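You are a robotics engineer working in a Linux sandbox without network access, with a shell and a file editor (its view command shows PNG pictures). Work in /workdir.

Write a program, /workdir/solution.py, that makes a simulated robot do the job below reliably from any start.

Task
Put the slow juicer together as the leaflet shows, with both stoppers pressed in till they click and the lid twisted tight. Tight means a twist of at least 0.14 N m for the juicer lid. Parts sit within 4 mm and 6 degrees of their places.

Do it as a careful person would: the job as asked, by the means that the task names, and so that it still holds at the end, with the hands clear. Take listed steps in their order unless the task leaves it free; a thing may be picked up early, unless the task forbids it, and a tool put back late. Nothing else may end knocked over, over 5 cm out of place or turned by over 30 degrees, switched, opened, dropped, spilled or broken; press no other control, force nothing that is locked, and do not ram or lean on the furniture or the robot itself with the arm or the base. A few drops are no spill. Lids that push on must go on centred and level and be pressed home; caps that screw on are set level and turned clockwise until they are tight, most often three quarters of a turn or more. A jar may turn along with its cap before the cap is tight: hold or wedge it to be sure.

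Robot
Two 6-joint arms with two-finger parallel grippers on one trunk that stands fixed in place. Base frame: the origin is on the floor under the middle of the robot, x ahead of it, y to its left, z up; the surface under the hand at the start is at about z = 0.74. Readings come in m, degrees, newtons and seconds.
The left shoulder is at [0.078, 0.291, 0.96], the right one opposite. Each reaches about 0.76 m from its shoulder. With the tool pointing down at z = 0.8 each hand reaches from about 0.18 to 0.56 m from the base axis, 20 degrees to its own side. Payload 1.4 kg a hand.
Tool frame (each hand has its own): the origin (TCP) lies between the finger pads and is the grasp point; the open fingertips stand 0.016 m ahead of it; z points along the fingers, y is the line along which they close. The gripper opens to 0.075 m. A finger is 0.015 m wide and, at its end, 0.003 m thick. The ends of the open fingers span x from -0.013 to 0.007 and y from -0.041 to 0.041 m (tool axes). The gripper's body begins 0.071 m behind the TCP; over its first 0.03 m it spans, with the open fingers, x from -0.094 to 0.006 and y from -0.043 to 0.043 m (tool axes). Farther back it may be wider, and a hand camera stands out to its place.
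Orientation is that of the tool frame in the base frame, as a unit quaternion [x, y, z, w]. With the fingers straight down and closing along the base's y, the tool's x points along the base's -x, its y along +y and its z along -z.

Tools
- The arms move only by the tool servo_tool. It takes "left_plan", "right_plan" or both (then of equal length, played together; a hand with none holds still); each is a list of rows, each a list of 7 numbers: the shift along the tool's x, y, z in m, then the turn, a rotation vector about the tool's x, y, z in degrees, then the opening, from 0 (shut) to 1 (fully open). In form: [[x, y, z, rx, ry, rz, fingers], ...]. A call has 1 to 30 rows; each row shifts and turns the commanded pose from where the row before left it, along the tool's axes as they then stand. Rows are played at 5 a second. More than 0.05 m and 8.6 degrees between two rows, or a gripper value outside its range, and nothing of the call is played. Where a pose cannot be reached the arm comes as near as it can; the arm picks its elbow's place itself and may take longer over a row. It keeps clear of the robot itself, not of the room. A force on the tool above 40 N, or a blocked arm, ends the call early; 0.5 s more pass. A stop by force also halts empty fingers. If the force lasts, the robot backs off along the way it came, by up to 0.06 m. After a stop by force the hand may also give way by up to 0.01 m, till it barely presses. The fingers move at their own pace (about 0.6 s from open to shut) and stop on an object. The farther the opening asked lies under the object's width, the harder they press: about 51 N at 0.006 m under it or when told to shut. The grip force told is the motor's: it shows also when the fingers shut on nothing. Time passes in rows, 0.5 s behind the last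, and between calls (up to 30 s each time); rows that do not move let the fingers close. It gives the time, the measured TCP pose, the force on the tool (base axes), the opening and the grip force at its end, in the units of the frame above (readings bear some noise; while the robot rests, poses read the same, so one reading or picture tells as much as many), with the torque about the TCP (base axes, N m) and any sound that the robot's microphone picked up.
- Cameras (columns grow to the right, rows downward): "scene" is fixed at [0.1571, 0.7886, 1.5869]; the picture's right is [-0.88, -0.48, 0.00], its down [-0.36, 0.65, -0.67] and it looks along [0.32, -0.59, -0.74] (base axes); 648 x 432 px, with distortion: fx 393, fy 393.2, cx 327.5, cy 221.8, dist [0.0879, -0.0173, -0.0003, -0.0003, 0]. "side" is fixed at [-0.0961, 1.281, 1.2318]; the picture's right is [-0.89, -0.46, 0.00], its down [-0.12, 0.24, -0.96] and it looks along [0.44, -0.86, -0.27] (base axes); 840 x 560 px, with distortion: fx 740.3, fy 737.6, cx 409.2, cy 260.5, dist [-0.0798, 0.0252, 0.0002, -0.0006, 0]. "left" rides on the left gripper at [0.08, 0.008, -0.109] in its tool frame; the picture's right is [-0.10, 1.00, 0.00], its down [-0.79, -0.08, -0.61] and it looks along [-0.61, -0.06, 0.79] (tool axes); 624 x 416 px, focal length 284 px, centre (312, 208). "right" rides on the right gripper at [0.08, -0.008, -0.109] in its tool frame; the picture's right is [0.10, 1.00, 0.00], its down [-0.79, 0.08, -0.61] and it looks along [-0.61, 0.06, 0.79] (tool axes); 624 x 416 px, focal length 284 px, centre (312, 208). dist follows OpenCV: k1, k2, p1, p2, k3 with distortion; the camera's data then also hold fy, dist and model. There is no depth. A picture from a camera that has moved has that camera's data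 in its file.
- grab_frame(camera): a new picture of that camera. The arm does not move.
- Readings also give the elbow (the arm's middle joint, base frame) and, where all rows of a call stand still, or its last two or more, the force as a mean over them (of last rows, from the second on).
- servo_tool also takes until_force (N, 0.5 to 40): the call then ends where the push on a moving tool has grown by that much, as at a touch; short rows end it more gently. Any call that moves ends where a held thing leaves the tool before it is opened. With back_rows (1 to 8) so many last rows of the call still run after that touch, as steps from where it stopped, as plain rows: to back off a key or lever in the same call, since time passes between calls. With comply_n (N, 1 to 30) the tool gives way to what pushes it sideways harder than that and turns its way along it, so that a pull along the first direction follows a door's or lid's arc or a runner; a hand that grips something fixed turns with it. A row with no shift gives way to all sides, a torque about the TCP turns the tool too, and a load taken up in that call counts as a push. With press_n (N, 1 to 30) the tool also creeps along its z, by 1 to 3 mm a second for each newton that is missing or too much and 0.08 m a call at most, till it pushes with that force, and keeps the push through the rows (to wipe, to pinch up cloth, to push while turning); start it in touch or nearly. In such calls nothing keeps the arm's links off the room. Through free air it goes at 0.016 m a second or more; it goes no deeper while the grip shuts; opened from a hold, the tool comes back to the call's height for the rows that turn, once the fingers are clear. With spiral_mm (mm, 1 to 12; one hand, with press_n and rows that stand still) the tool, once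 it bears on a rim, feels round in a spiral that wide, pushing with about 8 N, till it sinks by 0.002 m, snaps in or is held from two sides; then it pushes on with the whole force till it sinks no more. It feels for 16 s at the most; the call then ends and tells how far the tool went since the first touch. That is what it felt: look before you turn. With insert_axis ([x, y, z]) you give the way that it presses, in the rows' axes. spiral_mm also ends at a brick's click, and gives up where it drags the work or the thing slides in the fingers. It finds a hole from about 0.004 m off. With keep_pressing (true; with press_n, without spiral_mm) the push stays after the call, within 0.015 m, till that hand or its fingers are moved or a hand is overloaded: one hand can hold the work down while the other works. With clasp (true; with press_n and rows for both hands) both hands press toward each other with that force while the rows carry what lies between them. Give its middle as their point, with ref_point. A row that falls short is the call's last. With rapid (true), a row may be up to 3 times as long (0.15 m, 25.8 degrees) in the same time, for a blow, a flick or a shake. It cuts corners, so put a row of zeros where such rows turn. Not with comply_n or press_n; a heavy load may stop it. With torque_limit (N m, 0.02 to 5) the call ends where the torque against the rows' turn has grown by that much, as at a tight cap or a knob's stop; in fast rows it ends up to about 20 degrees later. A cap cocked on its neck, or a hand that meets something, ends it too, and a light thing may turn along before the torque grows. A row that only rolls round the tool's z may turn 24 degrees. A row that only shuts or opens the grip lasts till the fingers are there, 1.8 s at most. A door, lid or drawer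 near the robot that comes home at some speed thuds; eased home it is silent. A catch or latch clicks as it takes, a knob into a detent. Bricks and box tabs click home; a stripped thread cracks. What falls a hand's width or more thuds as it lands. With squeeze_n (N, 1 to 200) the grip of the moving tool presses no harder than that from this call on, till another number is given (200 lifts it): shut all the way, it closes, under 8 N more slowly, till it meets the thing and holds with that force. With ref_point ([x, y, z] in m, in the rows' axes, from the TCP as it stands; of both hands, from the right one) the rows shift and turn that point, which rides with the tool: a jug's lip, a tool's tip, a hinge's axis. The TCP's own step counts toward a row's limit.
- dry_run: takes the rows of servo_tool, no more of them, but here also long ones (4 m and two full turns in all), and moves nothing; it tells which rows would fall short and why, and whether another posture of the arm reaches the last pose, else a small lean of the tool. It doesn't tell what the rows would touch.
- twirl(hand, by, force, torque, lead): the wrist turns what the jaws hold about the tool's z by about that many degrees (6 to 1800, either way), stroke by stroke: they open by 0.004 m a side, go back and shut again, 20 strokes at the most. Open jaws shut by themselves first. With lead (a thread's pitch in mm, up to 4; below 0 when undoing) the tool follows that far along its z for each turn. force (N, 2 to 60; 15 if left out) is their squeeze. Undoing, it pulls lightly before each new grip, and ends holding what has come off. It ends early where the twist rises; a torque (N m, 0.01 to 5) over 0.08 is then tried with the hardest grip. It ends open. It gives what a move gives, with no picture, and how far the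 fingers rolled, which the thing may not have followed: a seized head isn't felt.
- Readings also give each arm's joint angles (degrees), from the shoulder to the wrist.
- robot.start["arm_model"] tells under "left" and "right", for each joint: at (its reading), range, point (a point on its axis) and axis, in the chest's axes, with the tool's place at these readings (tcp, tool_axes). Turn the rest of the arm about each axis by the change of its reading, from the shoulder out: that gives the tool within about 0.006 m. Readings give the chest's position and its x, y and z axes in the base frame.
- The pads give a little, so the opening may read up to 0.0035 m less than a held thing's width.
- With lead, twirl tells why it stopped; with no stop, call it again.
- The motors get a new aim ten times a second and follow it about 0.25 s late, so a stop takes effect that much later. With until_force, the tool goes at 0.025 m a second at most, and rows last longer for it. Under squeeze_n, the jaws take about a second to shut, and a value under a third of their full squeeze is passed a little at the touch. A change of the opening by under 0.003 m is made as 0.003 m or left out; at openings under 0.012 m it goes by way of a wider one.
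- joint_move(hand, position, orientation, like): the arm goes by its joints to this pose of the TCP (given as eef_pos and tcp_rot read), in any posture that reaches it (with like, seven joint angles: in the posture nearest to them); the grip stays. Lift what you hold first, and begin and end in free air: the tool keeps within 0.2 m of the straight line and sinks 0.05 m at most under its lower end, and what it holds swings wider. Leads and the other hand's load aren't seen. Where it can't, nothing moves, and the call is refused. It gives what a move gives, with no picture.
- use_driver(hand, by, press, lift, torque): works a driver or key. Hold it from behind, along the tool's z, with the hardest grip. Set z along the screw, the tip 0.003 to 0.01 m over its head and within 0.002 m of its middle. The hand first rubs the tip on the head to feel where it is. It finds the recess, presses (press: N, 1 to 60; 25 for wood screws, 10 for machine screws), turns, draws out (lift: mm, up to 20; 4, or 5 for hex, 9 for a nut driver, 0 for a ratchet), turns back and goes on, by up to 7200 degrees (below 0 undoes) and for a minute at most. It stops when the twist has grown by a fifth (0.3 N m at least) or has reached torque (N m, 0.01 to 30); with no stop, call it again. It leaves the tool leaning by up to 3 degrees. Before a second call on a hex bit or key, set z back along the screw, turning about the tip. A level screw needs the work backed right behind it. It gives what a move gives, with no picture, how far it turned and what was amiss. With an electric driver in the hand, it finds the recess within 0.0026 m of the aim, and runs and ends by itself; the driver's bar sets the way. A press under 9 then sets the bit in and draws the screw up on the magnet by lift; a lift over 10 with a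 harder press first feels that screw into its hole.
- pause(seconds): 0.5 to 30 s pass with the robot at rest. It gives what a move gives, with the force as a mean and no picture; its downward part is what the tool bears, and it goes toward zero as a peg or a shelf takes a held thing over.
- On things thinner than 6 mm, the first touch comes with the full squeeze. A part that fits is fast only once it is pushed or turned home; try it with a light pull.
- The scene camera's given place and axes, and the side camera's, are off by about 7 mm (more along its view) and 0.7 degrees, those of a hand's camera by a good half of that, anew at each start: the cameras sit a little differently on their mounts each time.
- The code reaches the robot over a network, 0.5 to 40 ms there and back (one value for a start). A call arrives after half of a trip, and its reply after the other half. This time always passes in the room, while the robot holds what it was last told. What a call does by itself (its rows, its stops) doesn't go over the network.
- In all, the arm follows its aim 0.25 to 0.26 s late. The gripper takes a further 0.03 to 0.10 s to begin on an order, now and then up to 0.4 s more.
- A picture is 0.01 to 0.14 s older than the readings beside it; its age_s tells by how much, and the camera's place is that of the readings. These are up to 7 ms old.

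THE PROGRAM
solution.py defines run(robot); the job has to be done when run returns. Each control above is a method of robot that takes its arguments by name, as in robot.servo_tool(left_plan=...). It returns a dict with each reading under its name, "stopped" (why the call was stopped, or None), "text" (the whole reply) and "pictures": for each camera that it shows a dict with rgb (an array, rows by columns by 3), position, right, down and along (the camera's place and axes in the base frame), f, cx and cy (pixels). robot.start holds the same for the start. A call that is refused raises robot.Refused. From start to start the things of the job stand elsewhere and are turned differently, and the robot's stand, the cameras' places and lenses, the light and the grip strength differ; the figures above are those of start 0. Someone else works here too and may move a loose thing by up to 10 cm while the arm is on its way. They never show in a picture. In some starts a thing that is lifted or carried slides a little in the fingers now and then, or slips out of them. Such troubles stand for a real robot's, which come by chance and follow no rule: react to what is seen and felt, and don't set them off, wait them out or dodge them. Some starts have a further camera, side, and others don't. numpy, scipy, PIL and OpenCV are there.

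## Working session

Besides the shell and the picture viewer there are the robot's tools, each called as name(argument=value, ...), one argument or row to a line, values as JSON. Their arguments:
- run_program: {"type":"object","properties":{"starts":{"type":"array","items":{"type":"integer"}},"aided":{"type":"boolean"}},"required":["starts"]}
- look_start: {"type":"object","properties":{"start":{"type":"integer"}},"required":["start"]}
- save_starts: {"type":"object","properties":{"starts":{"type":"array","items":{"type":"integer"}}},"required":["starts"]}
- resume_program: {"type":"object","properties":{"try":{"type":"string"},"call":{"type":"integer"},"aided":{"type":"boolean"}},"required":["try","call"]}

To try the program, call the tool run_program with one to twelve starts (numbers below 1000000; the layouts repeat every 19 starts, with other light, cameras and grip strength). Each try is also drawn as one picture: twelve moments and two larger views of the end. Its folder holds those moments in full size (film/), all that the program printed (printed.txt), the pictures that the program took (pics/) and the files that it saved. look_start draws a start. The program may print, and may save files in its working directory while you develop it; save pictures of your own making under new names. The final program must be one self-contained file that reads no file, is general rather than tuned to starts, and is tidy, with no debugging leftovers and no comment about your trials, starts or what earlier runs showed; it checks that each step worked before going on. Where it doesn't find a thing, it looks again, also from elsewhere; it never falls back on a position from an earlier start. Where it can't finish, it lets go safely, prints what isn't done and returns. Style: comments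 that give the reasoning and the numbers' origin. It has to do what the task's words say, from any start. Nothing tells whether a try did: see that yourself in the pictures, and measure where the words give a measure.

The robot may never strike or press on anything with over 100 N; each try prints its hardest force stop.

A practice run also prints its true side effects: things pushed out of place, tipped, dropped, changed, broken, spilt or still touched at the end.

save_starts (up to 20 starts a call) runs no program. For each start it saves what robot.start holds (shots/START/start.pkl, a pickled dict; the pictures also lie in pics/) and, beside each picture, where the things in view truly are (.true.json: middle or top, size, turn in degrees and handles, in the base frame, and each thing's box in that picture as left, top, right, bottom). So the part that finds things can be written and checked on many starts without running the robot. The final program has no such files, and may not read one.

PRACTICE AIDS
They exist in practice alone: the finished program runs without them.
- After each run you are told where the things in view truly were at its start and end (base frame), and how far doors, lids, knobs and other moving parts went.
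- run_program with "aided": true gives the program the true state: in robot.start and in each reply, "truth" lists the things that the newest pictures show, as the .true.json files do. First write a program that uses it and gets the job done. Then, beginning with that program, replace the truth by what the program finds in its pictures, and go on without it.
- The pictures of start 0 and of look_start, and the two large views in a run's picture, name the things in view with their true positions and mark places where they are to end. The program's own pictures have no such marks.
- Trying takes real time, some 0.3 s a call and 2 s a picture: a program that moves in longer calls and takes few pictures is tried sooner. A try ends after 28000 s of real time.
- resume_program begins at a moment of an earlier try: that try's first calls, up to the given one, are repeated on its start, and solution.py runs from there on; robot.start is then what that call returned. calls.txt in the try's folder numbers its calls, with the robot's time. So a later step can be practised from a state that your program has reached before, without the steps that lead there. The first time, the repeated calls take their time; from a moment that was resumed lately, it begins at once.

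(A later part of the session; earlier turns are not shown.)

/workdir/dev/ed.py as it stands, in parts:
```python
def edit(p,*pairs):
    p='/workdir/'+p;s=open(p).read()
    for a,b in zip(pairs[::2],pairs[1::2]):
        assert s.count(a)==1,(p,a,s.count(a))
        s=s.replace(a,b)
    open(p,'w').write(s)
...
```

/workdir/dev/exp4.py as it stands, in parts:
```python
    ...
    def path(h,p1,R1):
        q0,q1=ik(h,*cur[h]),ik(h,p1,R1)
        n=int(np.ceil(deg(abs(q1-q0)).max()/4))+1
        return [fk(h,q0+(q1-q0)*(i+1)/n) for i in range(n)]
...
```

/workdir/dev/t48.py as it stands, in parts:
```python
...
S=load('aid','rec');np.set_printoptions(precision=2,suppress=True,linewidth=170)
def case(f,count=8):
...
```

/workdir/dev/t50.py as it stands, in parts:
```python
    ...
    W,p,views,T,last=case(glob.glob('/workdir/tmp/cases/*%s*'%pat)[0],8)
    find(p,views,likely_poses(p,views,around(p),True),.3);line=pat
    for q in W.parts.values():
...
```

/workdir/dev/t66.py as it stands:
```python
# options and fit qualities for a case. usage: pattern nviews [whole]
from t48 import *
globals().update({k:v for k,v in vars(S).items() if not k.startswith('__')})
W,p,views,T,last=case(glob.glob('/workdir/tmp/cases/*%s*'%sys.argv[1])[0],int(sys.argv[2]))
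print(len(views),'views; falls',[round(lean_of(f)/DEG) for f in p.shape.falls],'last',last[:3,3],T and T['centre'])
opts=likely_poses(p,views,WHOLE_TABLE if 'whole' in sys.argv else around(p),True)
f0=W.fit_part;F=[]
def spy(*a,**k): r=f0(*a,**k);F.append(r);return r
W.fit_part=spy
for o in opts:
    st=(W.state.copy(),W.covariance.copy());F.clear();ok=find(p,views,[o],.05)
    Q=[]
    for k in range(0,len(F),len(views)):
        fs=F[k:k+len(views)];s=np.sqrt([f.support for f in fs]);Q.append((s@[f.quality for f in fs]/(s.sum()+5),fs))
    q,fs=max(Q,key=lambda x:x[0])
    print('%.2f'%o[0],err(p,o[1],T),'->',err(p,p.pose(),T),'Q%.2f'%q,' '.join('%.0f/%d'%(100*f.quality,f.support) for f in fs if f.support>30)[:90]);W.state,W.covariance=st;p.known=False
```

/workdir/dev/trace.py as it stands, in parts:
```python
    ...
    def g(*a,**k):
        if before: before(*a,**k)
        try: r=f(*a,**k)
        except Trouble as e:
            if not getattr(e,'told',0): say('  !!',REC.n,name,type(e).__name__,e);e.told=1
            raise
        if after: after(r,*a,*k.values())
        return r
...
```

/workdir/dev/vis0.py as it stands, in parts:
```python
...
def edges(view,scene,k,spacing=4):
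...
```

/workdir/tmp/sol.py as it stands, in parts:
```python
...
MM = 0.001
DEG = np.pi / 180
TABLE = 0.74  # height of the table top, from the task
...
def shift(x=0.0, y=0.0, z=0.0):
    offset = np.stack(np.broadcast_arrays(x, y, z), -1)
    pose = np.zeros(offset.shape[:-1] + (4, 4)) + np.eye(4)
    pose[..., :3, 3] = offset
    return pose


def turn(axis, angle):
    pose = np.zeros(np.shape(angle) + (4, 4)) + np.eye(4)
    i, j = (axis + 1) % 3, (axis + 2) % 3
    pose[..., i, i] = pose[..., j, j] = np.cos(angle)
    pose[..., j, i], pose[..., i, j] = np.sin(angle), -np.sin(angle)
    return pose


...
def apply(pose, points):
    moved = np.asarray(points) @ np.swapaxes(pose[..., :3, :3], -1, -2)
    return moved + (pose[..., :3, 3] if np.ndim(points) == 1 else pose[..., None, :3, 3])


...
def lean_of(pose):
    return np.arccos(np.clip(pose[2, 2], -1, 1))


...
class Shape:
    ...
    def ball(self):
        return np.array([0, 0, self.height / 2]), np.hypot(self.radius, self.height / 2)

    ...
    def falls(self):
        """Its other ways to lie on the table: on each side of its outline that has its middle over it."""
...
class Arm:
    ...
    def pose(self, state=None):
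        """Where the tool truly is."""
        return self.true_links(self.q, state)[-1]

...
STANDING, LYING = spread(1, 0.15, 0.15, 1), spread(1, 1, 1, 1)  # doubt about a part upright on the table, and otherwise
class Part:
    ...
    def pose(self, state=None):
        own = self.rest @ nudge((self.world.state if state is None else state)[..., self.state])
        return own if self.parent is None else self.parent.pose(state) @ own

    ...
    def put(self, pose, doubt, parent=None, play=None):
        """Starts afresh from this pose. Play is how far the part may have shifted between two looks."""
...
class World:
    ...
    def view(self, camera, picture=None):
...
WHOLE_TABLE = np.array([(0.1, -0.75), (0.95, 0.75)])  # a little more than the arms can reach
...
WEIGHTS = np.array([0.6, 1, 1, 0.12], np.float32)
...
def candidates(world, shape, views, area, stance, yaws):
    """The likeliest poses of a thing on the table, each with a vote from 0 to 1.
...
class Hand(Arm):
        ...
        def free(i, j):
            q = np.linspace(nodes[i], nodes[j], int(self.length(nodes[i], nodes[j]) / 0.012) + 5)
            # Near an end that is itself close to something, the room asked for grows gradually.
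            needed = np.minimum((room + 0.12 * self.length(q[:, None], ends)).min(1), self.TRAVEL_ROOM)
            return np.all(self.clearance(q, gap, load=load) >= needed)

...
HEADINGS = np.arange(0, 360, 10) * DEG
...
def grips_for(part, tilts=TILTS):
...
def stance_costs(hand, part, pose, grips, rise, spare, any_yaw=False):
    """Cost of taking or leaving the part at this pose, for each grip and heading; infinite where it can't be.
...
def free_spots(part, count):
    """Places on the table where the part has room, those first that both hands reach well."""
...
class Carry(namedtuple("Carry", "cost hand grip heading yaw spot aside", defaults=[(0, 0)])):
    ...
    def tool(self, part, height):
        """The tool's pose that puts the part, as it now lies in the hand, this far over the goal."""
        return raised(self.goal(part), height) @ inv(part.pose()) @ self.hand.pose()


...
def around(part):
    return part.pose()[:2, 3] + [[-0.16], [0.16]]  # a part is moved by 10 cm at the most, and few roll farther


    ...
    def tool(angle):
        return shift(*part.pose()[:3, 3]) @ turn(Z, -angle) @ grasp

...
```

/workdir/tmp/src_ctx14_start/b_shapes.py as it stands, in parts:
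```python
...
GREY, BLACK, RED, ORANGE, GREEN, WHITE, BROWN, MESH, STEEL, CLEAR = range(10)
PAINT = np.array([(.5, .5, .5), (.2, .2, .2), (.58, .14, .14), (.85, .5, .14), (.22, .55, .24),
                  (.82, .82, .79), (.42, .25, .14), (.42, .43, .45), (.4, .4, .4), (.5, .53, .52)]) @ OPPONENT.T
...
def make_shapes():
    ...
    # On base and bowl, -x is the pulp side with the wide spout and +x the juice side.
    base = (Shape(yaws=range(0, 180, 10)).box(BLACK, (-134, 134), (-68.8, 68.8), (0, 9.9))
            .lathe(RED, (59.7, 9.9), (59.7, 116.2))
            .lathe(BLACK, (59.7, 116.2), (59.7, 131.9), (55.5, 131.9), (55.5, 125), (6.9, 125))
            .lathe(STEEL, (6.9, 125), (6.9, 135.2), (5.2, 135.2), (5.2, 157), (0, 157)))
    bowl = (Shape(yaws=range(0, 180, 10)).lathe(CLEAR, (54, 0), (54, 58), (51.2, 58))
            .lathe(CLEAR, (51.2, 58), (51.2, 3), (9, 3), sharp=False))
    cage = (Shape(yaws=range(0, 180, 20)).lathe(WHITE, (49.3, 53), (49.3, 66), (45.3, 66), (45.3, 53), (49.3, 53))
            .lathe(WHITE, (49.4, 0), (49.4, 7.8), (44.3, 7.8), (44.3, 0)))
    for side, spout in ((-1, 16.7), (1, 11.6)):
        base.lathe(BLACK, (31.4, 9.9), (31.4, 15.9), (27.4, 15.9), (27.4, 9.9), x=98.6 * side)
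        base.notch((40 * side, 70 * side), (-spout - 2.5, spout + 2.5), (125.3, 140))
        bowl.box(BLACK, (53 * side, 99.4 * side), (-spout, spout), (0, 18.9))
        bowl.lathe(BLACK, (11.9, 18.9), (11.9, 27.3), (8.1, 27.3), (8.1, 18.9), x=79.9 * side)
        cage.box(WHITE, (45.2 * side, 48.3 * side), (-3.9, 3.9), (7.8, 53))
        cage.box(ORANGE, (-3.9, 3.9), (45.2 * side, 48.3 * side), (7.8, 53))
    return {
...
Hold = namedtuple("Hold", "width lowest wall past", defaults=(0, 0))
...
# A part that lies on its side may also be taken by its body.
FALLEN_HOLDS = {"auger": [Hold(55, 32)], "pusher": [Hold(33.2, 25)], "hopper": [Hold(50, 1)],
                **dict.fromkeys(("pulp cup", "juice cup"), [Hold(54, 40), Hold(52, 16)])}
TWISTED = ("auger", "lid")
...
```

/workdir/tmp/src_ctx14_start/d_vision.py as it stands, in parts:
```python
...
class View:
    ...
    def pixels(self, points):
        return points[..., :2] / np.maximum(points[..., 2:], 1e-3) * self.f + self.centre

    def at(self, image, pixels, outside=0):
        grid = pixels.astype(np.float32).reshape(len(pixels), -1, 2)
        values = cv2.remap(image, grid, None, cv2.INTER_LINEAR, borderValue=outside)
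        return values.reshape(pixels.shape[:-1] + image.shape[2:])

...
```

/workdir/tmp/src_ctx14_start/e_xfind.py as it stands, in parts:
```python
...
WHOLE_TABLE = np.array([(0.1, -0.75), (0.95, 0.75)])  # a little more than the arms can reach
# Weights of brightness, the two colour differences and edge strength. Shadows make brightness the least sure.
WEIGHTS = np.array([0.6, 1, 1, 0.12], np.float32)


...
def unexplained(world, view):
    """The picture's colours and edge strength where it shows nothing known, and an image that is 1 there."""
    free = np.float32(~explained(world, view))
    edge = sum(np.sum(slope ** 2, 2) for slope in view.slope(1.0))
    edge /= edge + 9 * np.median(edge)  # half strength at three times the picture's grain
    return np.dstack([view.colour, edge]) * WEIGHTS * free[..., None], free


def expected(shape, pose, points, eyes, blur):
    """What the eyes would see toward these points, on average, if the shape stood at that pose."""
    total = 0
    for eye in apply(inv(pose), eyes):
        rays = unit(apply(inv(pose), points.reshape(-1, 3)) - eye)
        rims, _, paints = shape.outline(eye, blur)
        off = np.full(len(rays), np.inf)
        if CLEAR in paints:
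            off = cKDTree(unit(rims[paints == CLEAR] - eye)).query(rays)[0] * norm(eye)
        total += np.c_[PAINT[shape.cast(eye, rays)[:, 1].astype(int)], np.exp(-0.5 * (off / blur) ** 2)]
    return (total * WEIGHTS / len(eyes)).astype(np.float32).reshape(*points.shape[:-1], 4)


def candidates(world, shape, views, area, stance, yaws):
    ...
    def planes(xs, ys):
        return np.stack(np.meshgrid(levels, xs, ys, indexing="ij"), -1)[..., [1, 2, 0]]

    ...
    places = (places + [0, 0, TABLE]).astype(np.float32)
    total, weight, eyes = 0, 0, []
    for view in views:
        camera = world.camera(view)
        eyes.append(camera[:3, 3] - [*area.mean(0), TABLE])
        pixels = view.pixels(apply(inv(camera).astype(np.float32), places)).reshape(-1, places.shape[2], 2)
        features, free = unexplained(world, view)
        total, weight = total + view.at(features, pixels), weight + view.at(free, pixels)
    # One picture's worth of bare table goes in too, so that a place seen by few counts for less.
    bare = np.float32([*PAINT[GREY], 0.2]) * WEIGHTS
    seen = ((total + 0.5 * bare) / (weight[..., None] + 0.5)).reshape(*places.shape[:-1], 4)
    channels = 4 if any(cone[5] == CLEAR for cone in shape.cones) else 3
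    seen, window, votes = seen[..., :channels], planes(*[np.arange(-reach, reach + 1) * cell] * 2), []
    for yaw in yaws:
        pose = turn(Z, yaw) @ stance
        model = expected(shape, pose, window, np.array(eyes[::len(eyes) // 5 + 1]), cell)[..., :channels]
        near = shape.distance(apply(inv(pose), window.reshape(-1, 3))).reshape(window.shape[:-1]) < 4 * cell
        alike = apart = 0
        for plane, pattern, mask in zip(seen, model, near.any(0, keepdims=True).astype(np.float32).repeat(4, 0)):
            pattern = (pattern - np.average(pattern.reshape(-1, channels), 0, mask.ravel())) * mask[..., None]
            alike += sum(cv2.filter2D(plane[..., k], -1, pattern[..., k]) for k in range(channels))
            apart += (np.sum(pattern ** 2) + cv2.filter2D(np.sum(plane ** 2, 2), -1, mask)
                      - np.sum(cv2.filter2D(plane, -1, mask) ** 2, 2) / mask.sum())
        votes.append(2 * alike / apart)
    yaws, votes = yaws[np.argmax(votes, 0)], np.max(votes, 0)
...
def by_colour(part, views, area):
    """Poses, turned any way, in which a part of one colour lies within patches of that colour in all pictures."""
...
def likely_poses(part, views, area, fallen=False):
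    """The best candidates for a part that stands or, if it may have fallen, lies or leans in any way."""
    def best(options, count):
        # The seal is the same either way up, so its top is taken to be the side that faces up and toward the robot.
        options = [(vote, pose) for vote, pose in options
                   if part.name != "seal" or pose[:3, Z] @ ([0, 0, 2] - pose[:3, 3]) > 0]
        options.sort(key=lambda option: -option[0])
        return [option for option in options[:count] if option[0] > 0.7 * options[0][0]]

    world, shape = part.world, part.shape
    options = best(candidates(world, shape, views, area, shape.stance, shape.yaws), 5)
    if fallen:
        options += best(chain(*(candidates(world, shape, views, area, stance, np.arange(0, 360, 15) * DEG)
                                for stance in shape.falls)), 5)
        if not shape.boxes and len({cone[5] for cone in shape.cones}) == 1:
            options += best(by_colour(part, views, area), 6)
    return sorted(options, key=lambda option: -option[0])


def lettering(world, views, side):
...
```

View /workdir/tmp/a.png

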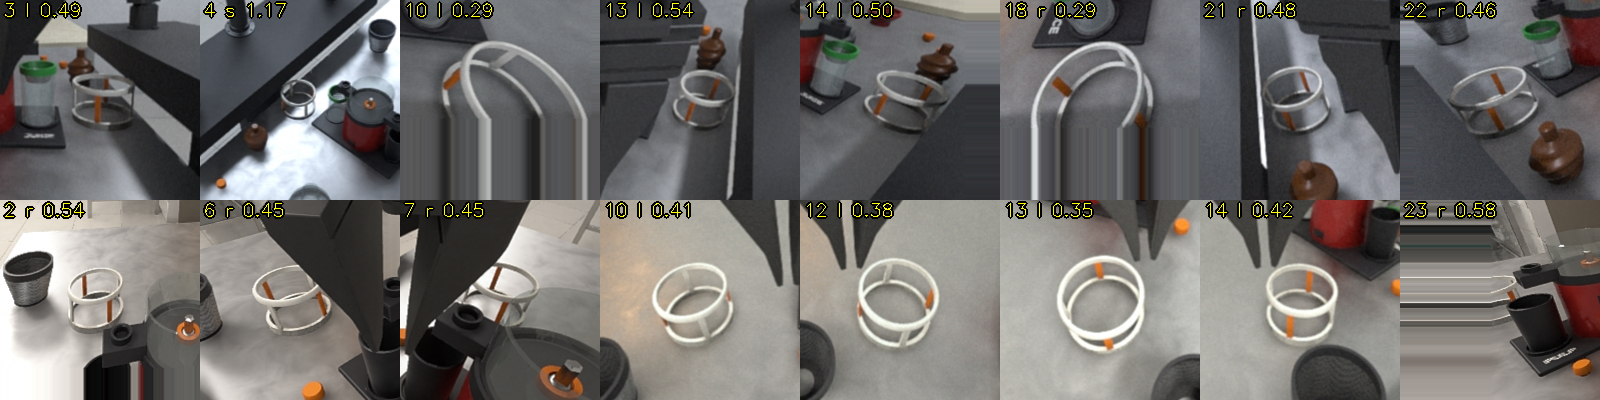

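```bash
cd /workdir/dev && export OMP_NUM_THREADS=1; (timeout 570 python3 t66.py 057_start173 26 whole > /tmp/o1.txt 2>&1 ) & (timeout 570 python3 t66.py 044_start5_0475 26 whole > /tmp/o2.txt 2>&1) ; wait; tail -n 14 /tmp/o1.txt /tmp/o2.txt; sed -n 1,218p ../src/d_vision.py
```

```text
==> /tmp/o1.txt <==
26 views; falls [90, 90, 90, 90, 90, 180] last [0.36 0.09 1.06] [0.22, -0.047, 0.773]
0.32 [-69 588  16] lean 90/180 -> [-69 588  16] lean 90/180 Q0.07 5/233 7/134 6/139 8/67 6/75 13/44 12/44
0.29 [-71 590  16] lean 90/180 -> [-71 590  16] lean 90/180 Q0.09 7/232 9/137 7/147 8/58 7/83 21/51 21/51
0.28 [-60 552  16] lean 90/180 -> [-60 552  16] lean 90/180 Q0.06 5/283 8/159 3/141 4/66 7/84 10/53 11/55
0.28 [-75 586  16] lean 90/180 -> [-75 586  16] lean 90/180 Q0.06 6/169 10/99 5/129 4/74 5/91
0.27 [-60 551  16] lean 90/180 -> [-60 551  16] lean 90/180 Q0.08 8/173 20/37 9/109 5/129 1/82 3/103 15/38 16/39
0.15 [-75 602   0] lean 0/180 -> [-75 602   0] lean 0/180 Q0.06 5/270 6/120 5/121 7/69 6/98 8/49 5/46
0.15 [-62 573   0] lean 0/180 -> [-62 573   0] lean 0/180 Q0.07 5/258 6/135 9/132 5/65 6/112 16/48 15/48
0.14 [-1 -3  0] lean 0/180 -> [-4 -1  0] lean 0/180 Q0.44 62/59 79/63 56/204 55/89 48/92 58/155 44/225 37/272 38/205 51/186 49/147 32/146 32/146 32/
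0.14 [-120 -378    0] lean 0/180 -> [-120 -378    0] lean 0/180 Q0.10 14/39 10/223 11/215 8/36 8/36
0.14 [61 46  0] lean 0/180 -> [61 46  0] lean 0/180 Q0.11 8/215 7/173 9/45 9/53 13/189 10/234 9/228 12/57 11/219 18/106 12/70 13/79 14/110 13/159 10

==> /tmp/o2.txt <==
26 views; falls [90, 90, 90, 90, 90, 180] last [0.44 0.09 1.01] None
0.29 None -> None Q0.06 7/151 4/99 4/66 9/38 10/37 6/70
0.28 None -> None Q0.07 3/157 3/337 6/255 6/336 6/269 7/300 18/174 9/146 12/106 6/241 7/243 10/148 9/146
0.28 None -> None Q0.10 5/233 10/114 9/68 19/64 19/61 8/61
0.27 None -> None Q0.42 58/152 53/270 46/316 47/294 35/298 29/139 40/145 43/138 52/74 38/178 48/46 52/133 30/87 30
0.27 None -> None Q0.08 4/243 9/123 5/324 14/49 7/203 3/322 8/258 17/219 4/91 16/31 10/153 6/233 7/226 11/150 12/1
0.20 None -> None Q0.48 56/148 66/274 61/300 64/290 52/288 54/139 43/136 55/156 54/80 42/184 41/49 54/146 18/90 18
0.16 None -> None Q0.13 4/296 7/305 9/300 11/129 5/252 21/153 30/45 9/103 5/61 8/126 0/41 31/79 19/51 19/51 19/110
0.15 None -> None Q0.06 4/160 4/114 10/67 6/144 5/104 7/93 6/102 6/95 15/71 4/129 4/129 8/149

# ---------------------------------------------------------------------------
# Pictures, and fitting a shape's edges to them.
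# ---------------------------------------------------------------------------

class View:
    """A picture without distortion, in opponent colours, with the robot masked out."""

    def __init__(self, picture):
        rgb, self.f = picture["rgb"], picture["f"]
        if "dist" in picture:
            lens, ideal = (np.array([[self.f, 0, picture["cx"]], [0, fy, picture["cy"]], [0, 0, 1]])
                           for fy in (picture["fy"], self.f))
            rgb = cv2.undistort(rgb, lens, np.array(picture["dist"]), None, ideal)
        self.centre = np.array([picture["cx"], picture["cy"]]) - 0.5  # pixel centres are whole numbers here
        self.given = frame(np.c_[picture["right"], picture["down"], picture["along"]], picture["position"])
        # Table, walls and floor are grey and fill the brighter half: they set white balance and exposure.
        sample = rgb[::4, ::4].reshape(-1, 3).astype(float)
        grey = np.median(sample[sample.sum(1) > np.percentile(sample.sum(1), 45)], 0)
        self.colour = cv2.transform((rgb * (0.55 / grey)).astype(np.float32), OPPONENT)
        self.covered = (rgb.max(2) == 0).astype(np.uint8) if "dist" in picture else np.zeros(rgb.shape[:2], np.uint8)
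        self.own_hand = np.zeros_like(self.covered)
        self.to_tool = np.eye(4)

    def pixels(self, points):
        return points[..., :2] / np.maximum(points[..., 2:], 1e-3) * self.f + self.centre

    def at(self, image, pixels, outside=0):
        grid = pixels.astype(np.float32).reshape(len(pixels), -1, 2)
        values = cv2.remap(image, grid, None, cv2.INTER_LINEAR, borderValue=outside)
        return values.reshape(pixels.shape[:-1] + image.shape[2:])

    def cover_balls(self, places, radii):
        for place, radius in zip(places, radii):
            if place[2] > 1.5 * radius:
                size = radius * self.f * norm(place) / place[2] ** 2 + 3
                cv2.circle(self.covered, tuple(self.pixels(place).astype(int).tolist()), int(size), 1, -1)

    def cover_hand(self, mount, gap):
        """Draws the camera's own hand. All of it lies at x below 8 mm in tool axes."""
        self.to_tool = mount
        pieces = [finger[i:i + 2].reshape(-1, 3) for finger in finger_slices(gap) for i in range(len(FINGER) - 1)]
        for corners in pieces + [CARRIAGE]:
            hull = cv2.convexHull(np.round(self.pixels(apply(inv(mount), corners))).astype(np.int32))
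            cv2.fillConvexPoly(self.own_hand, hull, 1)
        self.near_hand = cv2.dilate(self.own_hand, np.ones((9, 9), np.uint8))

    def shows(self, points):
        """Whether points in camera axes are in the picture and not behind the robot."""
        pixels = self.pixels(points)
        inside = np.all((pixels > 3) & (pixels < np.array(self.covered.shape[::-1]) - 4), -1) & (points[:, 2] > 0.03)
        u, v = np.round(pixels[inside]).astype(int).T
        hidden = self.covered[v, u] > 0
        if self.own_hand.any():
            hidden |= (self.near_hand[v, u] > 0) & (apply(self.to_tool, points[inside])[:, X] < 8 * MM)
        inside[inside] = ~hidden
        return inside

    @lru_cache(maxsize=6)
    def slope(self, blur):
        """The picture's gradient to the right and downward."""
        smooth = cv2.GaussianBlur(self.colour, (0, 0), blur)
        return [cv2.Sobel(smooth, -1, i, 1 - i, scale=blur / 8) for i in (1, 0)]


def cast_scene(scene, rays):
    """Like Shape.cast, for (shape, pose in camera axes) pairs; the last column tells which was hit."""
    hits = np.tile([np.inf, GREY, 0, -1, -1], (len(rays), 1))
    for k, (shape, pose) in enumerate(scene):
        middle, radius = shape.ball()
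        middle = apply(pose, middle)
        i = np.flatnonzero(middle @ middle - (rays @ middle) ** 2 < radius ** 2)
        if len(i):
            own = shape.cast(inv(pose)[:3, 3], rays[i] @ pose[:3, :3])
            nearer = own[:, 0] < hits[i, 0]
            hits[i[nearer], :4], hits[i[nearer], 4] = own[nearer], k
    return hits


class Edges:
    """Points on a thing's edges, with the direction and the colour step that the picture should show."""

    def __init__(self, view, pose, points, tangents, steps, weights):
        self.view, self.pose, self.points, self.steps, self.weights = view, pose, points, steps, weights
        seen = apply(pose, points)
        self.pixels = view.pixels(seen)
        along = unit(view.pixels(apply(pose, points + 1e-4 * tangents)) - self.pixels)
        self.normals = np.c_[-along[:, 1], along[:, 0]]
        # How far each point moves across its edge, in pixels, for a step of the thing in its own axes.
        rate = np.c_[self.normals, -(self.normals * seen[:, :2]).sum(1) / seen[:, 2]] * view.f / seen[:, 2:]
        rate = rate @ pose[:3, :3]
        self.rates = np.c_[rate, np.cross(points, rate)]
        size = norm(steps, axis=1)
        self.clear = size == 0  # an edge of clear plastic may be lighter or darker than what is behind it
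        self.needed = np.clip(0.25 * size, 0.02, 0.08)

    @classmethod
    def of_shape(cls, view, shape, squash, pose, others, spacing, any_colour):
        eye = inv(pose)[:3, 3]
        points, tangents, paints = shape.outline(eye, spacing * max(norm(eye - shape.ball()[0]), 0.1) / view.f)
        keep = view.shows(apply(pose, points))
        points, tangents, clear = points[keep], tangents[keep], paints[keep] == CLEAR
        seen = apply(pose, points)
        depth = norm(seen, axis=1)
        across = np.cross(seen / depth[:, None], tangents @ pose[:3, :3].T)
        # A ray just to each side of a point tells whether it is in sight, and which paints meet there.
        offset = unit(across) * (0.8 * depth / view.f)[:, None]
        a, b = np.split(cast_scene([(shape, pose)] + others, unit(np.vstack([seen + offset, seen - offset]))), 2)
        near, far = np.minimum(a[:, 0], b[:, 0]), np.maximum(a[:, 0], b[:, 0])
        own = np.where(a[:, 0] < b[:, 0], a[:, 4], b[:, 4]) == 0
        divides = np.any(a[:, 3:] != b[:, 3:], 1) | (far > near + 4 * MM)
        keep = np.where(clear, near > depth - 3 * MM, own & divides & (abs(near - depth) < 15 * MM))
        keep &= (far > depth - 3 * MM) & (norm(across, axis=1) > 0.3)
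        keep &= (near > depth - 5 * MM) | (abs(tangents[:, Z]) > 0.1)
        if len(points):
            before_hand = view.at(view.own_hand, view.pixels(seen)) > 0
            for hit in a, b:
                hit[before_hand & (hit[:, 0] > depth + 0.03), 1:3] = BLACK, 0
        # The light comes from above. Where colours differ, brightness counts for less, as it varies more.
        lit = [PAINT[hit[:, 1].astype(int)] * np.where(hit[:, 1] == GREY, 1, 0.8 + 0.3 * hit[:, 2])[:, None]
               for hit in (a, b)]
        steps = lit[0] - lit[1]
        steps[:, 0] *= np.where(norm(steps[:, 1:], axis=1) > 0.1, 0.4, 1)
        keep &= clear | (norm(steps, axis=1) > 0.02)
        faint = clear | (a[:, 1] == b[:, 1])
        steps[clear if lean_of(view.given @ pose) < 45 * DEG else faint] = 0
        weights = np.where(faint, 0.3, 1)
        points, tangents = points[keep] @ squash, tangents[keep] @ squash
        return cls(view, pose, points, tangents, steps[keep] * (not any_colour), weights[keep])

    @classmethod
    def of_fingers(cls, view, pose, gap):
        shares = (np.arange(5)[:, None, None] + 0.5) / 5
        tangents = np.diff(FINGER_OUTLINE, axis=0)
        points = (FINGER_OUTLINE[:-1] + shares * tangents + [0, gap / 2, 0]).reshape(-1, 3)
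        tangents = np.tile(unit(tangents), (5, 1))
        points, tangents = np.vstack([points, points * [1, -1, 1]]), np.vstack([tangents, tangents * [-1, 1, -1]])
        return cls(view, pose, points, tangents, np.tile([-0.3, 0, 0], (len(points), 1)), np.ones(len(points)))

    def agreement(self, change):
        """How much a colour change, of shape (points, any, 3), is like the expected step."""
        return np.where(self.clear[:, None], norm(change, axis=2), np.einsum("ntc,nc->nt", change, unit(self.steps)))

    def scores(self, poses, blur):
        """How well the edges fall on the picture's at each of these poses."""
        pixels = self.view.pixels(apply(poses, self.points)).swapaxes(0, 1)
        right, down = (self.view.at(slope, pixels) for slope in self.view.slope(blur))
        change = right * self.normals[:, 0, None, None] + down * self.normals[:, 1, None, None]
        strength = self.agreement(change) / (0.7 * self.needed[:, None])
        return self.weights @ (strength / (1 + abs(strength))) / self.weights.sum()

    def probe(self, reach):
        """Finds the picture's edges along each normal: their offsets, and strengths from 0 to 1."""
        t = np.arange(-reach - 1.5, reach + 1.6, 0.5)
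        line = self.pixels[:, None] + self.normals[:, None] * t[:, None]
        along = self.normals[:, None, ::-1] * [-1, 1]
        profile = sum(self.view.at(self.view.colour, line + k * along) for k in (-1.3, 0, 1.3)) / 3
        change = profile[:, 4:] - profile[:, :-4]
        step = self.agreement((change[:, :-2] + 2 * change[:, 1:-1] + change[:, 2:]) / 4) / self.needed[:, None]
        a, b, c = step[:, :-2], step[:, 1:-1], step[:, 2:]
        peak = (b > a) & (b >= c) & (b > 0.3)
        self.offsets = t[4:-4] + 0.25 * (a - c) / np.where(peak, a - 2 * b + c, -1)
        self.strengths = np.where(peak, b * b / (1 + b * b), 0)

    def match(self, step, sigma):
        """For the thing moved by a step: the offset of the likeliest edge at each point, and its credit."""
        credit = self.strengths * np.exp(-0.5 * ((self.offsets - (self.rates @ step)[:, None]) / sigma) ** 2)
        best = np.arange(len(credit)), credit.argmax(1)
        return self.offsets[best], credit[best]


class Fit:
    """A thing's pose in camera axes, fitted to one picture, starting from a pose with a covariance."""
    FEWEST = 12  # edge points

    def __init__(self, edges_at, pose, covariance):
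        self.pose, self.quality, self.support = pose, 0.0, 0.0
        edges = edges_at(pose, 6)
        if len(edges.points) < self.FEWEST:
            return
        self.search(edges, covariance)
        prior = inv(covariance)
        for sigma in 2.5, 1.5, 1.0:
            edges = edges_at(self.pose, 4)
            if len(edges.points) < self.FEWEST:
                return
            edges.probe(int(2 * sigma) + 1)
            back, step = step_between(self.pose, pose), np.zeros(6)
            for _ in range(3):
                offsets, credit = edges.match(step, sigma)
                # Neighbouring points err alike, so each counts as good to about 1.5 pixels only.
                weighted = edges.rates.T * credit * edges.weights / 2
                information, pull = weighted @ edges.rates, weighted @ offsets
                step = np.linalg.solve(information + prior, pull + prior @ back)
            self.pose = self.pose @ nudge(step)
        self.support = edges.weights.sum()
        self.quality = edges.match(step, 1.0)[1] @ edges.weights / self.support
        # What the picture alone says, as a step from the fitted pose, with the shapes' own errors added.
        self.noise = inv(information + np.diag(spread(100, 100, 60, 60) ** -2))
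        self.step = self.noise @ (pull - information @ step)
        # The range comes from the size, which blur and lighting falsify by several per cent for the smallest parts.
        sight = inv(self.pose)[:3, 3] * max(0.004, (3 * MM / norm(edges.points.std(0))) ** 2)
        self.noise += np.diag(spread(0.3, 0.3, 0.4, 0.4) ** 2)
        self.noise[:3, :3] += np.outer(sight, sight)

    def search(self, edges, covariance):
        """Where the edges may be several pixels off, tries random poses and closes in on the best."""
        random, origin, best = np.random.default_rng(0), self.pose, np.zeros(6)
        root = np.linalg.cholesky(covariance)
        doubt, scale = np.sqrt(np.mean(np.sum((edges.rates @ root) ** 2, 1))), 1.0
        while doubt * scale > 1.5:
            steps = best + scale * random.normal(size=(800 if scale == 1 else 300, 6)) @ root.T
            steps[0] = best
            scores = edges.scores(origin @ nudge(steps), 4 if doubt * scale > 12 else 2 if doubt * scale > 4 else 1.3)
            best = steps[np.argmax(scores - 0.004 * np.sum((steps @ inv(root).T) ** 2, 1))]
            scale *= 0.55
        self.pose = origin @ nudge(best)
```

```bash
cd /workdir/dev && cat > t67.py <<'E'
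# votes with another weight of brightness. usage: pattern nviews w...
from t48 import *
globals().update({k:v for k,v in vars(S).items() if not k.startswith('__')})
for f in sorted(glob.glob('/workdir/tmp/cases/*%s*'%sys.argv[1])):
  W,p,views,T,last=case(f,int(sys.argv[2]))
  T=T or dict(centre=[.37,.32,.77],tilt=None)
  for w in map(float,sys.argv[3:]):
    S.WEIGHTS[0]=w;line='%s %d w%.2f:'%(f[19:-4],len(views),w)
    for st,yaws in (p.shape.stance,p.shape.yaws),(p.shape.falls[0],np.arange(0,360,15)*DEG),(p.shape.falls[-1],np.arange(0,360,15)*DEG):
        c=candidates(W,p.shape,views,WHOLE_TABLE,st,yaws)
        line+=' | '+' '.join('%.2f%s'%(v,'*' if norm(apply(P,p.shape.ball()[0])[:2]-T['centre'][:2])<.02 else '') for v,P in c[:4])
    print(line,T['tilt'],flush=True)
E
export OMP_NUM_THREADS=1; (timeout 570 python3 t67.py 057_start173 26 .6 .3 .15 .05; timeout 570 python3 t67.py 057_start173 6 .6 .3 .15 .05 ) > /tmp/o1.txt 2>&1  & (timeout 570 python3 t67.py '0[34]*cage' 26 .6 .3 .15 .05 > /tmp/o2.txt 2>&1) ; wait; cat /tmp/o1.txt /tmp/o2.txt
```

```text
057_start173_0400_cage 26 w0.60: | 0.15 0.15 0.14* 0.14 | 0.22 0.22 0.20 0.18 | 0.16 0.16 0.14* 0.14 180
057_start173_0400_cage 26 w0.30: | 0.19* 0.15 0.13 0.11 | 0.13 0.13 0.12 0.12 | 0.18* 0.15 0.14 0.11 180
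057_start173_0400_cage 26 w0.15: | 0.25* 0.18 0.16 0.14 | 0.10 0.08 0.08 0.07 | 0.22* 0.19 0.15 0.15 180
057_start173_0400_cage 26 w0.05: | 0.27* 0.19 0.19 0.15 | 0.12 0.09 0.08 0.08 | 0.25* 0.21 0.17 0.15 180
057_start173_0400_cage 6 w0.60: | 0.14 0.13 0.12 0.12 | 0.17 0.16 0.16 0.16 | 0.14 0.13 0.13* 0.12 180
057_start173_0400_cage 6 w0.30: | 0.15* 0.11 0.10 0.09 | 0.10 0.10 0.10 0.09 | 0.15* 0.12 0.10 0.10 180
057_start173_0400_cage 6 w0.15: | 0.18* 0.13 0.12 0.10 | 0.14 0.09 0.09 0.09 | 0.17* 0.15 0.11 0.11 180
057_start173_0400_cage 6 w0.05: | 0.20* 0.14 0.14 0.12 | 0.16 0.12 0.10 0.09 | 0.18* 0.17 0.12 0.11 180
034_start14_0207_cage 8 w0.60: | 0.24* 0.19 0.16 0.14 | 0.21 0.18 0.17 0.17 | 0.27* 0.17 0.15 0.14 0
034_start14_0207_cage 8 w0.30: | 0.29* 0.19 0.18 0.17 | 0.20 0.17 0.15 0.11 | 0.30* 0.20 0.18 0.16 0
034_start14_0207_cage 8 w0.15: | 0.33* 0.24 0.23 0.21 | 0.27 0.21 0.19 0.19 | 0.33* 0.23 0.22 0.21 0
034_start14_0207_cage 8 w0.05: | 0.34* 0.26 0.25 0.23 | 0.29 0.23 0.22 0.21 | 0.34* 0.25 0.24 0.23 0
034_start4_0297_cage 8 w0.60: | 0.20* 0.16 0.16 0.16 | 0.22 0.20 0.18 0.18 | 0.23* 0.15 0.14 0.14 0
034_start4_0297_cage 8 w0.30: | 0.22* 0.15 0.15 0.14 | 0.21 0.15 0.13 0.11 | 0.26* 0.15 0.14 0.14 0
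034_start4_0297_cage 8 w0.15: | 0.23* 0.20 0.19 0.19 | 0.24 0.17 0.17 0.13 | 0.28* 0.19 0.18 0.17 0
034_start4_0297_cage 8 w0.05: | 0.25* 0.23 0.22 0.21 | 0.26 0.20 0.18 0.15 | 0.29* 0.21 0.21 0.21 0
034_start7_0380_cage 26 w0.60: | 0.31* 0.13 0.13 0.13 | 0.20 0.19 0.18 0.18 | 0.30* 0.13 0.13 0.12 0
034_start7_0380_cage 26 w0.30: | 0.29* 0.20 0.19 0.18 | 0.16 0.15 0.15 0.12 | 0.28* 0.19 0.18 0.18 0
034_start7_0380_cage 26 w0.15: | 0.29* 0.24 0.23 0.23 | 0.17 0.16 0.16 0.13 | 0.27* 0.24 0.23 0.22 0
034_start7_0380_cage 26 w0.05: | 0.29* 0.27 0.26 0.26 | 0.18 0.17 0.16 0.15 | 0.27* 0.26 0.25 0.24 0
044_start5_0475_cage 26 w0.60: | 0.20* 0.16 0.15 0.14 | 0.20 0.19 0.18 0.17 | 0.27* 0.16 0.15 0.15 None
044_start5_0475_cage 26 w0.30: | 0.22* 0.21 0.20 0.17 | 0.11 0.11 0.11 0.11 | 0.34* 0.21 0.20 0.16 None
044_start5_0475_cage 26 w0.15: | 0.28 0.25* 0.24 0.21 | 0.14 0.13 0.13 0.12 | 0.38* 0.29 0.25 0.19 None
044_start5_0475_cage 26 w0.05: | 0.32 0.27 0.25 0.24* | 0.15 0.15 0.14 0.14 | 0.40* 0.33 0.27 0.21 None
057_start173_0400_cage 26 w0.60: | 0.15 0.15 0.14* 0.14 | 0.22 0.22 0.20 0.18 | 0.16 0.16 0.14* 0.14 180
057_start173_0400_cage 26 w0.30: | 0.19* 0.15 0.13 0.11 | 0.13 0.13 0.12 0.12 | 0.18* 0.15 0.14 0.11 180
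057_start173_0400_cage 26 w0.15: | 0.25* 0.18 0.16 0.14 | 0.10 0.08 0.08 0.07 | 0.22* 0.19 0.15 0.15 180
057_start173_0400_cage 26 w0.05: | 0.27* 0.19 0.19 0.15 | 0.12 0.09 0.08 0.08 | 0.25* 0.21 0.17 0.15 180
```

```bash
cd /workdir && cat dev/ed.py && python3 - <<'E'
import sys;sys.path.insert(0,'dev')
from ed import *
edit('src/e_xfind.py','''# Weights of brightness, the two colour differences and edge strength. Shadows make brightness the least sure.
WEIGHTS = np.array([0.6, 1, 1, 0.12], np.float32)
''','',
'np.dstack([view.colour, edge]) * WEIGHTS * free[..., None], free','np.dstack([view.colour, edge]) * free[..., None], free',
'(total * WEIGHTS / len(eyes))','(total / len(eyes))',
'''    # One picture's worth of bare table goes in too, so that a place seen by few counts for less.
    bare = np.float32([*PAINT[GREY], 0.2]) * WEIGHTS
    seen = ((total + 0.5 * bare) / (weight[..., None] + 0.5)).reshape(*places.shape[:-1], 4)
    channels = 4 if any(cone[5] == CLEAR for cone in shape.cones) else 3
    seen, window, votes = seen[..., :channels], planes(*[np.arange(-reach, reach + 1) * cell] * 2), []
''','''    # One picture's worth of bare table goes in too, so that a place seen by few counts for less.
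    seen = ((total + 0.5 * np.float32([*PAINT[GREY], 0.2])) / (weight[..., None] + 0.5)).reshape(*places.shape[:-1], 4)
    # Shadows make brightness less sure than colour, most of all for a white thing. Clear plastic shows by its edges.
    paints = {cone[5] for cone in shape.cones}
    gains, channels = np.float32([0.3 if WHITE in paints else 0.6, 1, 1, 0.12]), 4 if CLEAR in paints else 3
    seen, window, votes = (seen * gains)[..., :channels], planes(*[np.arange(-reach, reach + 1) * cell] * 2), []
''',
'''        model = expected(shape, pose, window, np.array(eyes[::len(eyes) // 5 + 1]), cell)[..., :channels]
''','''        model = (expected(shape, pose, window, np.array(eyes[::len(eyes) // 5 + 1]), cell) * gains)[..., :channels]
''')
edit('src/b_shapes.py','''FALLEN_HOLDS = {"auger": [Hold(55, 32)], "pusher": [Hold(33.2, 25)], "hopper": [Hold(50, 1)],
                **dict''','''FALLEN_HOLDS = {"auger": [Hold(55, 32)], "pusher": [Hold(33.2, 25)], "hopper": [Hold(50, 1)],
                "cage": [Hold(5, -5, wall=46.9)], **dict''')
E
grep -n "WEIGHTS" src/*.py dev/*.py | head; cd dev; export OMP_NUM_THREADS=1; (timeout 570 python3 t66.py 057_start173 8; timeout 570 python3 t66.py 057_start173 26 whole;) > /tmp/o1.txt 2>&1  & (timeout 570 python3 t66.py 044_start5_0475 8; timeout 570 python3 t66.py 034_start4_0297 8; timeout 500 python3 t50.py 044_start5_0475 057_start173 )> /tmp/o2.txt 2>&1 ; wait; cut -c1-150 /tmp/o1.txt /tmp/o2.txt
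```

```text
def edit(p,*pairs):
    p='/workdir/'+p;s=open(p).read()
    for a,b in zip(pairs[::2],pairs[1::2]):
        assert s.count(a)==1,(p,a,s.count(a))
        s=s.replace(a,b)
    open(p,'w').write(s)
def swap(p,start,end,new):
    p='/workdir/'+p;s=open(p).read();assert s.count(start)==1,(start,s.count(start));a=s.index(start);b=s.index(end,a+1) if end else len(s)
    open(p,'w').write(s[:a]+new+s[b:])
dev/t67.py:8:    S.WEIGHTS[0]=w;line='%s %d w%.2f:'%(f[19:-4],len(views),w)
8 views; falls [90, 90, 90, 90, 90, 180] last [0.36 0.09 1.06] [0.22, -0.047, 0.773]
0.21 [58 25 16] lean 90/180 -> [54 22 21] lean 89/180 Q0.14 12/204 7/202 17/136 42/31 17/206 15/118 12/172
0.19 [52 33 16] lean 90/180 -> [52 33 16] lean 90/180 Q0.14 11/246 9/172 16/134 19/31 13/95 18/138 21/178
0.16 [52 55  0] lean 180/180 -> [52 55  0] lean 180/180 Q0.14 13/303 14/210 12/219 18/85 15/196 16/106 18/164
0.16 [52 55  0] lean 0/180 -> [52 55  0] lean 0/180 Q0.10 8/252 8/164 10/193 13/207 15/66 16/100 10/174
0.16 [ 68 123  16] lean 90/180 -> [ 68 123  16] lean 90/180 Q0.11 7/268 3/168 15/103 14/372 14/172 9/297 18/80 12/154
0.16 [-5 -7  0] lean 0/180 -> [-4 -2  0] lean 0/180 Q0.40 62/59 55/88 49/90 38/272 32/146 32/193
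0.15 [ 53 143  16] lean 90/180 -> [ 53 143  16] lean 90/180 Q0.08 4/392 5/171 9/217 9/402 10/301 11/207 10/85 13/180
26 views; falls [90, 90, 90, 90, 90, 180] last [0.36 0.09 1.06] [0.22, -0.047, 0.773]
0.21 [-69 588  16] lean 90/180 -> [-69 588  16] lean 90/180 Q0.07 5/233 7/134 6/139 8/67 6/75 13/44 12/44
0.19 [-1 -3  0] lean 0/180 -> [-4 -1  0] lean 0/180 Q0.44 62/59 79/63 56/204 55/89 48/92 58/155 44/225 37/272 38/205 51/186 49/147 32/146 32/146 32/
0.19 [-66 585  16] lean 90/180 -> [-66 585  16] lean 90/180 Q0.09 7/254 10/139 6/143 8/66 4/93 22/56 19/59
0.18 [-60 552  16] lean 90/180 -> [-60 552  16] lean 90/180 Q0.06 5/283 8/159 3/141 4/66 7/84 10/53 11/55
0.18 [-50 517  16] lean 90/180 -> [-50 517  16] lean 90/180 Q0.06 4/226 8/64 6/177 6/162 7/72 4/95 12/47 10/46
0.18 [-1 -3  0] lean 180/180 -> [-5 -1  1] lean 174/180 Q0.35 46/62 55/77 38/205 43/91 33/155 43/94 36/223 29/261 31/203 39/175 30/158 34/151 34/151 3
0.15 [57 63  0] lean 0/180 -> [57 63  0] lean 0/180 Q0.12 7/251 14/161 9/174 11/63 9/47 11/250 13/263 13/212 9/83 6/76 14/119 27/111 11/33 9/187 18/
8 views; falls [90, 90, 90, 90, 90, 180] last [0.44 0.09 1.01] None
0.22 None -> None Q0.19 42/76 16/193 11/41 22/157 18/49 17/213
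0.21 None -> None Q0.19 38/90 17/189 7/36 24/140 21/43 17/198
8 views; falls [90, 90, 90, 90, 90, 180] last [0.35 0.25 0.74] [0.329, 0.242, 0.773]
0.40 [-3  0  0] lean 180/0 -> [-3  2 -1] lean 178/0 Q0.40 44/368 52/271 43/357 43/271 36/377 45/259 29/183
0.31 [-3  0  0] lean 0/0 -> [-3  1  0] lean 0/0 Q0.60 69/356 76/267 77/350 80/258 59/260 60/349 22/169
044_start5_0475 XXX
057_start173 l w4 t30/2 (2s)
```

```bash
cd /workdir && python3 - <<'E'
import sys;sys.path.insert(0,'dev')
from ed import *
edit('src/b_shapes.py','(44.3, 7.8), (44.3, 0)))','(44.3, 7.8), (44.3, 0), (49.4, 0)))')
edit('dev/t50.py',"[0],8)","[0],26)","around(p),True),.3);line=pat","WHOLE_TABLE,True),.3);line=pat+' lean %.0f'%(lean_of(p.pose())/DEG)")
E
cd dev; export OMP_NUM_THREADS=1; (timeout 570 python3 t66.py 057_start173 26 whole;  timeout 570 python3 t66.py 034_start4_0297 8; timeout 570 python3 t66.py 034_start7_0380 8;timeout 570 python3 t66.py 034_start14_0207 8) > /tmp/o1.txt 2>&1  & (timeout 570 python3 t66.py 044_start5_0475 26 whole; timeout 500 python3 t50.py 044_start5_0475 057_start173 )> /tmp/o2.txt 2>&1 ; wait; cut -c1-150 /tmp/o1.txt /tmp/o2.txt | grep -v "Q0\.[01]"
```

```text
26 views; falls [90, 90, 90, 90, 90, 180] last [0.36 0.09 1.06] [0.22, -0.047, 0.773]
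0.19 [-1 -3  0] lean 0/180 -> [-4 -1  0] lean 0/180 Q0.44 62/59 79/63 56/204 55/89 48/92 58/155 44/225 37/272 38/205 51/186 49/147 32/146 32/146 32/
0.18 [-1 -3  0] lean 180/180 -> [-3 -7  1] lean 179/180 Q0.32 42/58 32/55 38/209 30/94 33/151 35/91 37/228 31/276 32/212 34/182 27/143 33/148 33/149 3
8 views; falls [90, 90, 90, 90, 90, 180] last [0.35 0.25 0.74] [0.329, 0.242, 0.773]
0.40 [-3  0  0] lean 180/0 -> [-3  1 -4] lean 174/0 Q0.33 34/352 37/258 42/343 38/237 31/352 29/286 33/176
0.31 [-3  0  0] lean 0/0 -> [-3  1  0] lean 0/0 Q0.60 69/356 76/267 77/350 80/258 59/260 60/349 22/169
8 views; falls [90, 90, 90, 90, 90, 180] last [0.36 0.33 0.74] [0.322, 0.383, 0.773]
0.29 [1 0 0] lean 0/0 -> [1 0 0] lean 0/0 Q0.56 67/227 48/187 77/217 48/310 70/255 50/248 51/53
0.28 [1 0 0] lean 180/0 -> [ 2  5 -1] lean 179/0 Q0.34 41/227 34/162 38/225 31/306 43/238 26/264 41/57
8 views; falls [90, 90, 90, 90, 90, 180] last [0.37 0.28 0.74] [0.385, 0.238, 0.773]
0.49 [-4 -1  0] lean 0/0 -> [-4 -2  0] lean 0/0 Q0.67 55/374 79/405 66/215 81/315 77/343 68/318 67/148 61/162
0.48 [-4 -1  0] lean 180/0 -> [-5 -4 -3] lean 178/0 Q0.42 38/374 51/396 34/205 57/316 46/340 43/309 42/148 29/165
26 views; falls [90, 90, 90, 90, 90, 180] last [0.44 0.09 1.01] None
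0.34 None -> None Q0.35 41/136 39/265 38/282 35/288 23/288 24/142 34/170 47/120 43/76 38/180 38/45 48/143 32/82 32
0.22 None -> None Q0.48 56/149 66/274 61/300 64/290 52/288 54/139 44/136 55/156 54/80 42/184 41/49 54/146 18/90 18
044_start5_0475 lean 0 l w4 t30/2 (1s)
057_start173 lean 0 l w4 t30/2 (1s)
```

```bash
cd /workdir && python3 - <<'E'
import sys;sys.path.insert(0,'dev')
from ed import *
edit('src/d_vision.py','''        if len(points):
            before_hand = view.at(view.own_hand, view.pixels(seen)) > 0
            for hit in a, b:
''','''        upright = (view.given @ pose)[Z, Z]
        if len(points):
            before_hand = view.at(view.own_hand, view.pixels(seen)) > 0
            for hit in a, b:
                hit[hit[:, 4] == 0, 2] *= upright
''','steps[clear if lean_of(view.given @ pose) < 45 * DEG else faint] = 0','steps[clear if abs(upright) > 0.7 else faint] = 0')
E
cd dev; export OMP_NUM_THREADS=1; (timeout 570 python3 t66.py 057_start173 26 whole;  timeout 570 python3 t66.py 034_start4_0297 8; timeout 570 python3 t66.py 034_start7_0380 8;timeout 570 python3 t66.py 034_start14_0207 8) > /tmp/o1.txt 2>&1  & (timeout 570 python3 t66.py 044_start5_0475 26 whole; timeout 500 python3 t50.py 044_start5_0475 057_start173 )> /tmp/o2.txt 2>&1 ; wait; cut -c1-150 /tmp/o1.txt /tmp/o2.txt | grep -v "Q0\.[01]"
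```

```text
26 views; falls [90, 90, 90, 90, 90, 180] last [0.36 0.09 1.06] [0.22, -0.047, 0.773]
0.19 [-1 -3  0] lean 0/180 -> [-4 -1  0] lean 0/180 Q0.44 62/59 79/63 56/204 55/89 48/92 58/155 44/225 37/272 38/205 51/186 49/147 33/146 32/146 32/
0.18 [-1 -3  0] lean 180/180 -> [-4 -1  0] lean 180/180 Q0.50 75/59 84/49 65/207 66/83 66/156 47/96 50/228 40/269 45/207 52/187 52/140 38/145 38/145 3
8 views; falls [90, 90, 90, 90, 90, 180] last [0.35 0.25 0.74] [0.329, 0.242, 0.773]
0.40 [-3  0  0] lean 180/0 -> [-4  1 -2] lean 179/0 Q0.47 54/352 64/257 61/349 46/260 48/349 46/274 24/168
0.31 [-3  0  0] lean 0/0 -> [-3  1  0] lean 0/0 Q0.60 69/356 76/267 77/350 80/258 59/260 60/349 22/169
8 views; falls [90, 90, 90, 90, 90, 180] last [0.36 0.33 0.74] [0.322, 0.383, 0.773]
0.29 [1 0 0] lean 0/0 -> [1 0 0] lean 0/0 Q0.56 67/227 48/187 77/217 48/310 70/255 50/248 51/53
0.28 [1 0 0] lean 180/0 -> [ 0  1 -1] lean 179/0 Q0.44 46/227 39/176 61/211 41/306 58/252 31/257 50/55
8 views; falls [90, 90, 90, 90, 90, 180] last [0.37 0.28 0.74] [0.385, 0.238, 0.773]
0.49 [-4 -1  0] lean 0/0 -> [-4 -2  0] lean 0/0 Q0.67 55/374 79/405 66/215 81/315 77/343 68/318 67/148 61/162
0.48 [-4 -1  0] lean 180/0 -> [-5 -3 -3] lean 179/0 Q0.53 46/364 61/400 51/211 60/317 62/338 52/316 48/151 57/163
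26 views; falls [90, 90, 90, 90, 90, 180] last [0.44 0.09 1.01] None
0.34 None -> None Q0.55 70/149 72/267 67/298 72/289 62/287 60/140 67/154 44/145 72/83 46/185 46/47 59/136 20/92 20
0.22 None -> None Q0.48 56/149 66/274 61/300 64/290 52/288 54/139 44/136 55/156 54/80 42/184 41/49 54/146 18/90 18
044_start5_0475 lean 180 XXX
057_start173 lean 180 r w5 t5/50 (28s)~ l w4 t46/12 (12s)> l w4 t25/3 (2s)
```

```bash
cd /workdir && python3 - <<'E'
import sys;sys.path.insert(0,'dev')
from ed import *
edit('src/e_xfind.py','''            options += best(by_colour(part, views, area), 6)
''','''            options += best(by_colour(part, views, area), 6)
        if part.name == "cage":  # only the fit can tell its two rings apart
            options += [(vote, pose @ shift(z=shape.height) @ turn(X, np.pi)) for vote, pose in options]
''')
E
cd dev; cat > t68.py <<'E'
from t48 import *
globals().update({k:v for k,v in vars(S).items() if not k.startswith('__')})
W,p,views,T,last=case(glob.glob('/workdir/tmp/cases/*%s*'%sys.argv[1])[0],1)
for q in W.parts.values():
    if not q.known: q.put(shift(2,0,TABLE),STANDING)
p.put(shift(.37,.32,TABLE)@p.shape.falls[-1],LYING)
grips=grips_for(p,np.arange(-175,180,10)*DEG)
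def costs(pose): return np.array([stance_costs(h,p,pose,grips,.04,9*MM) for h in W.arms])
def show(n,c): print(n,[(round(g.width*1e3),round(np.arctan2(g.tool[0,2],-g.tool[2,2])/DEG),round(g.tool[1,3]*1e3)) for g,x in zip(grips,c.min((0,2))) if np.isfinite(x)])
show('here',costs(p.pose()))
for u in free_spots(p,2):
    print(u[:3,3]);show('up',costs(u))
    for a in HEADINGS[::6]: show('lie %.0f'%(a/DEG),costs(u@turn(Z,a)@p.shape.falls[0]))
E
OMP_NUM_THREADS=1 timeout 500 python3 t68.py 044_start5_0475 | cut -c1-900
```

```text
here [(5, -175, -47), (5, -165, -47), (5, -155, -47), (5, -145, -47), (5, -135, -47), (5, -125, -47), (5, 175, -47), (5, -175, 47), (5, -165, 47), (5, -155, 47), (5, -145, 47), (5, -135, 47), (5, -125, 47), (5, 175, 47)]
[ 0.28 -0.04  0.74]
up [(4, -15, -47), (4, -5, -47), (4, 5, -47), (4, 15, -47), (4, 25, -47), (4, 35, -47), (4, 45, -47), (4, 55, -47), (4, 65, -47), (4, -15, 47), (4, -5, 47), (4, 5, 47), (4, 15, 47), (4, 25, 47), (4, 35, 47), (4, 45, 47), (4, 55, 47), (4, 65, 47)]
lie 0 [(4, -15, -47), (5, -135, 47)]
lie 60 []
lie 120 []
lie 180 [(4, -15, -47), (4, 35, -47), (4, 45, -47), (4, 55, -47), (4, -15, 47), (4, 25, 47), (4, 35, 47), (4, 45, 47), (4, 55, 47), (4, 65, 47)]
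lie 240 [(4, 55, -47), (4, 65, -47)]
lie 300 []
[0.26 0.04 0.74]
up [(4, -15, -47), (4, -5, -47), (4, 5, -47), (4, 15, -47), (4, 25, -47), (4, 35, -47), (4, 45, -47), (4, 55, -47), (4, 65, -47), (4, -15, 47), (4, -5, 47), (4, 5, 47), (4, 15, 47), (4, 25, 47), (4, 35, 47), (4, 45, 47), (4, 55, 47), (4, 65, 47)]
lie 0 [(4, -15, -47), (4, 35, -47), (4, 45, -47), (4, 35, 47), (4, 45, 47), (4, 55, 47)]
lie 60 []
lie 120 []
lie 180 [(4, -15, 47)]
lie 240 [(4, 55, -47), (4, 65, -47), (4, 35, 47), (4, 45, 47), (4, 55, 47)]
lie 300 []
```

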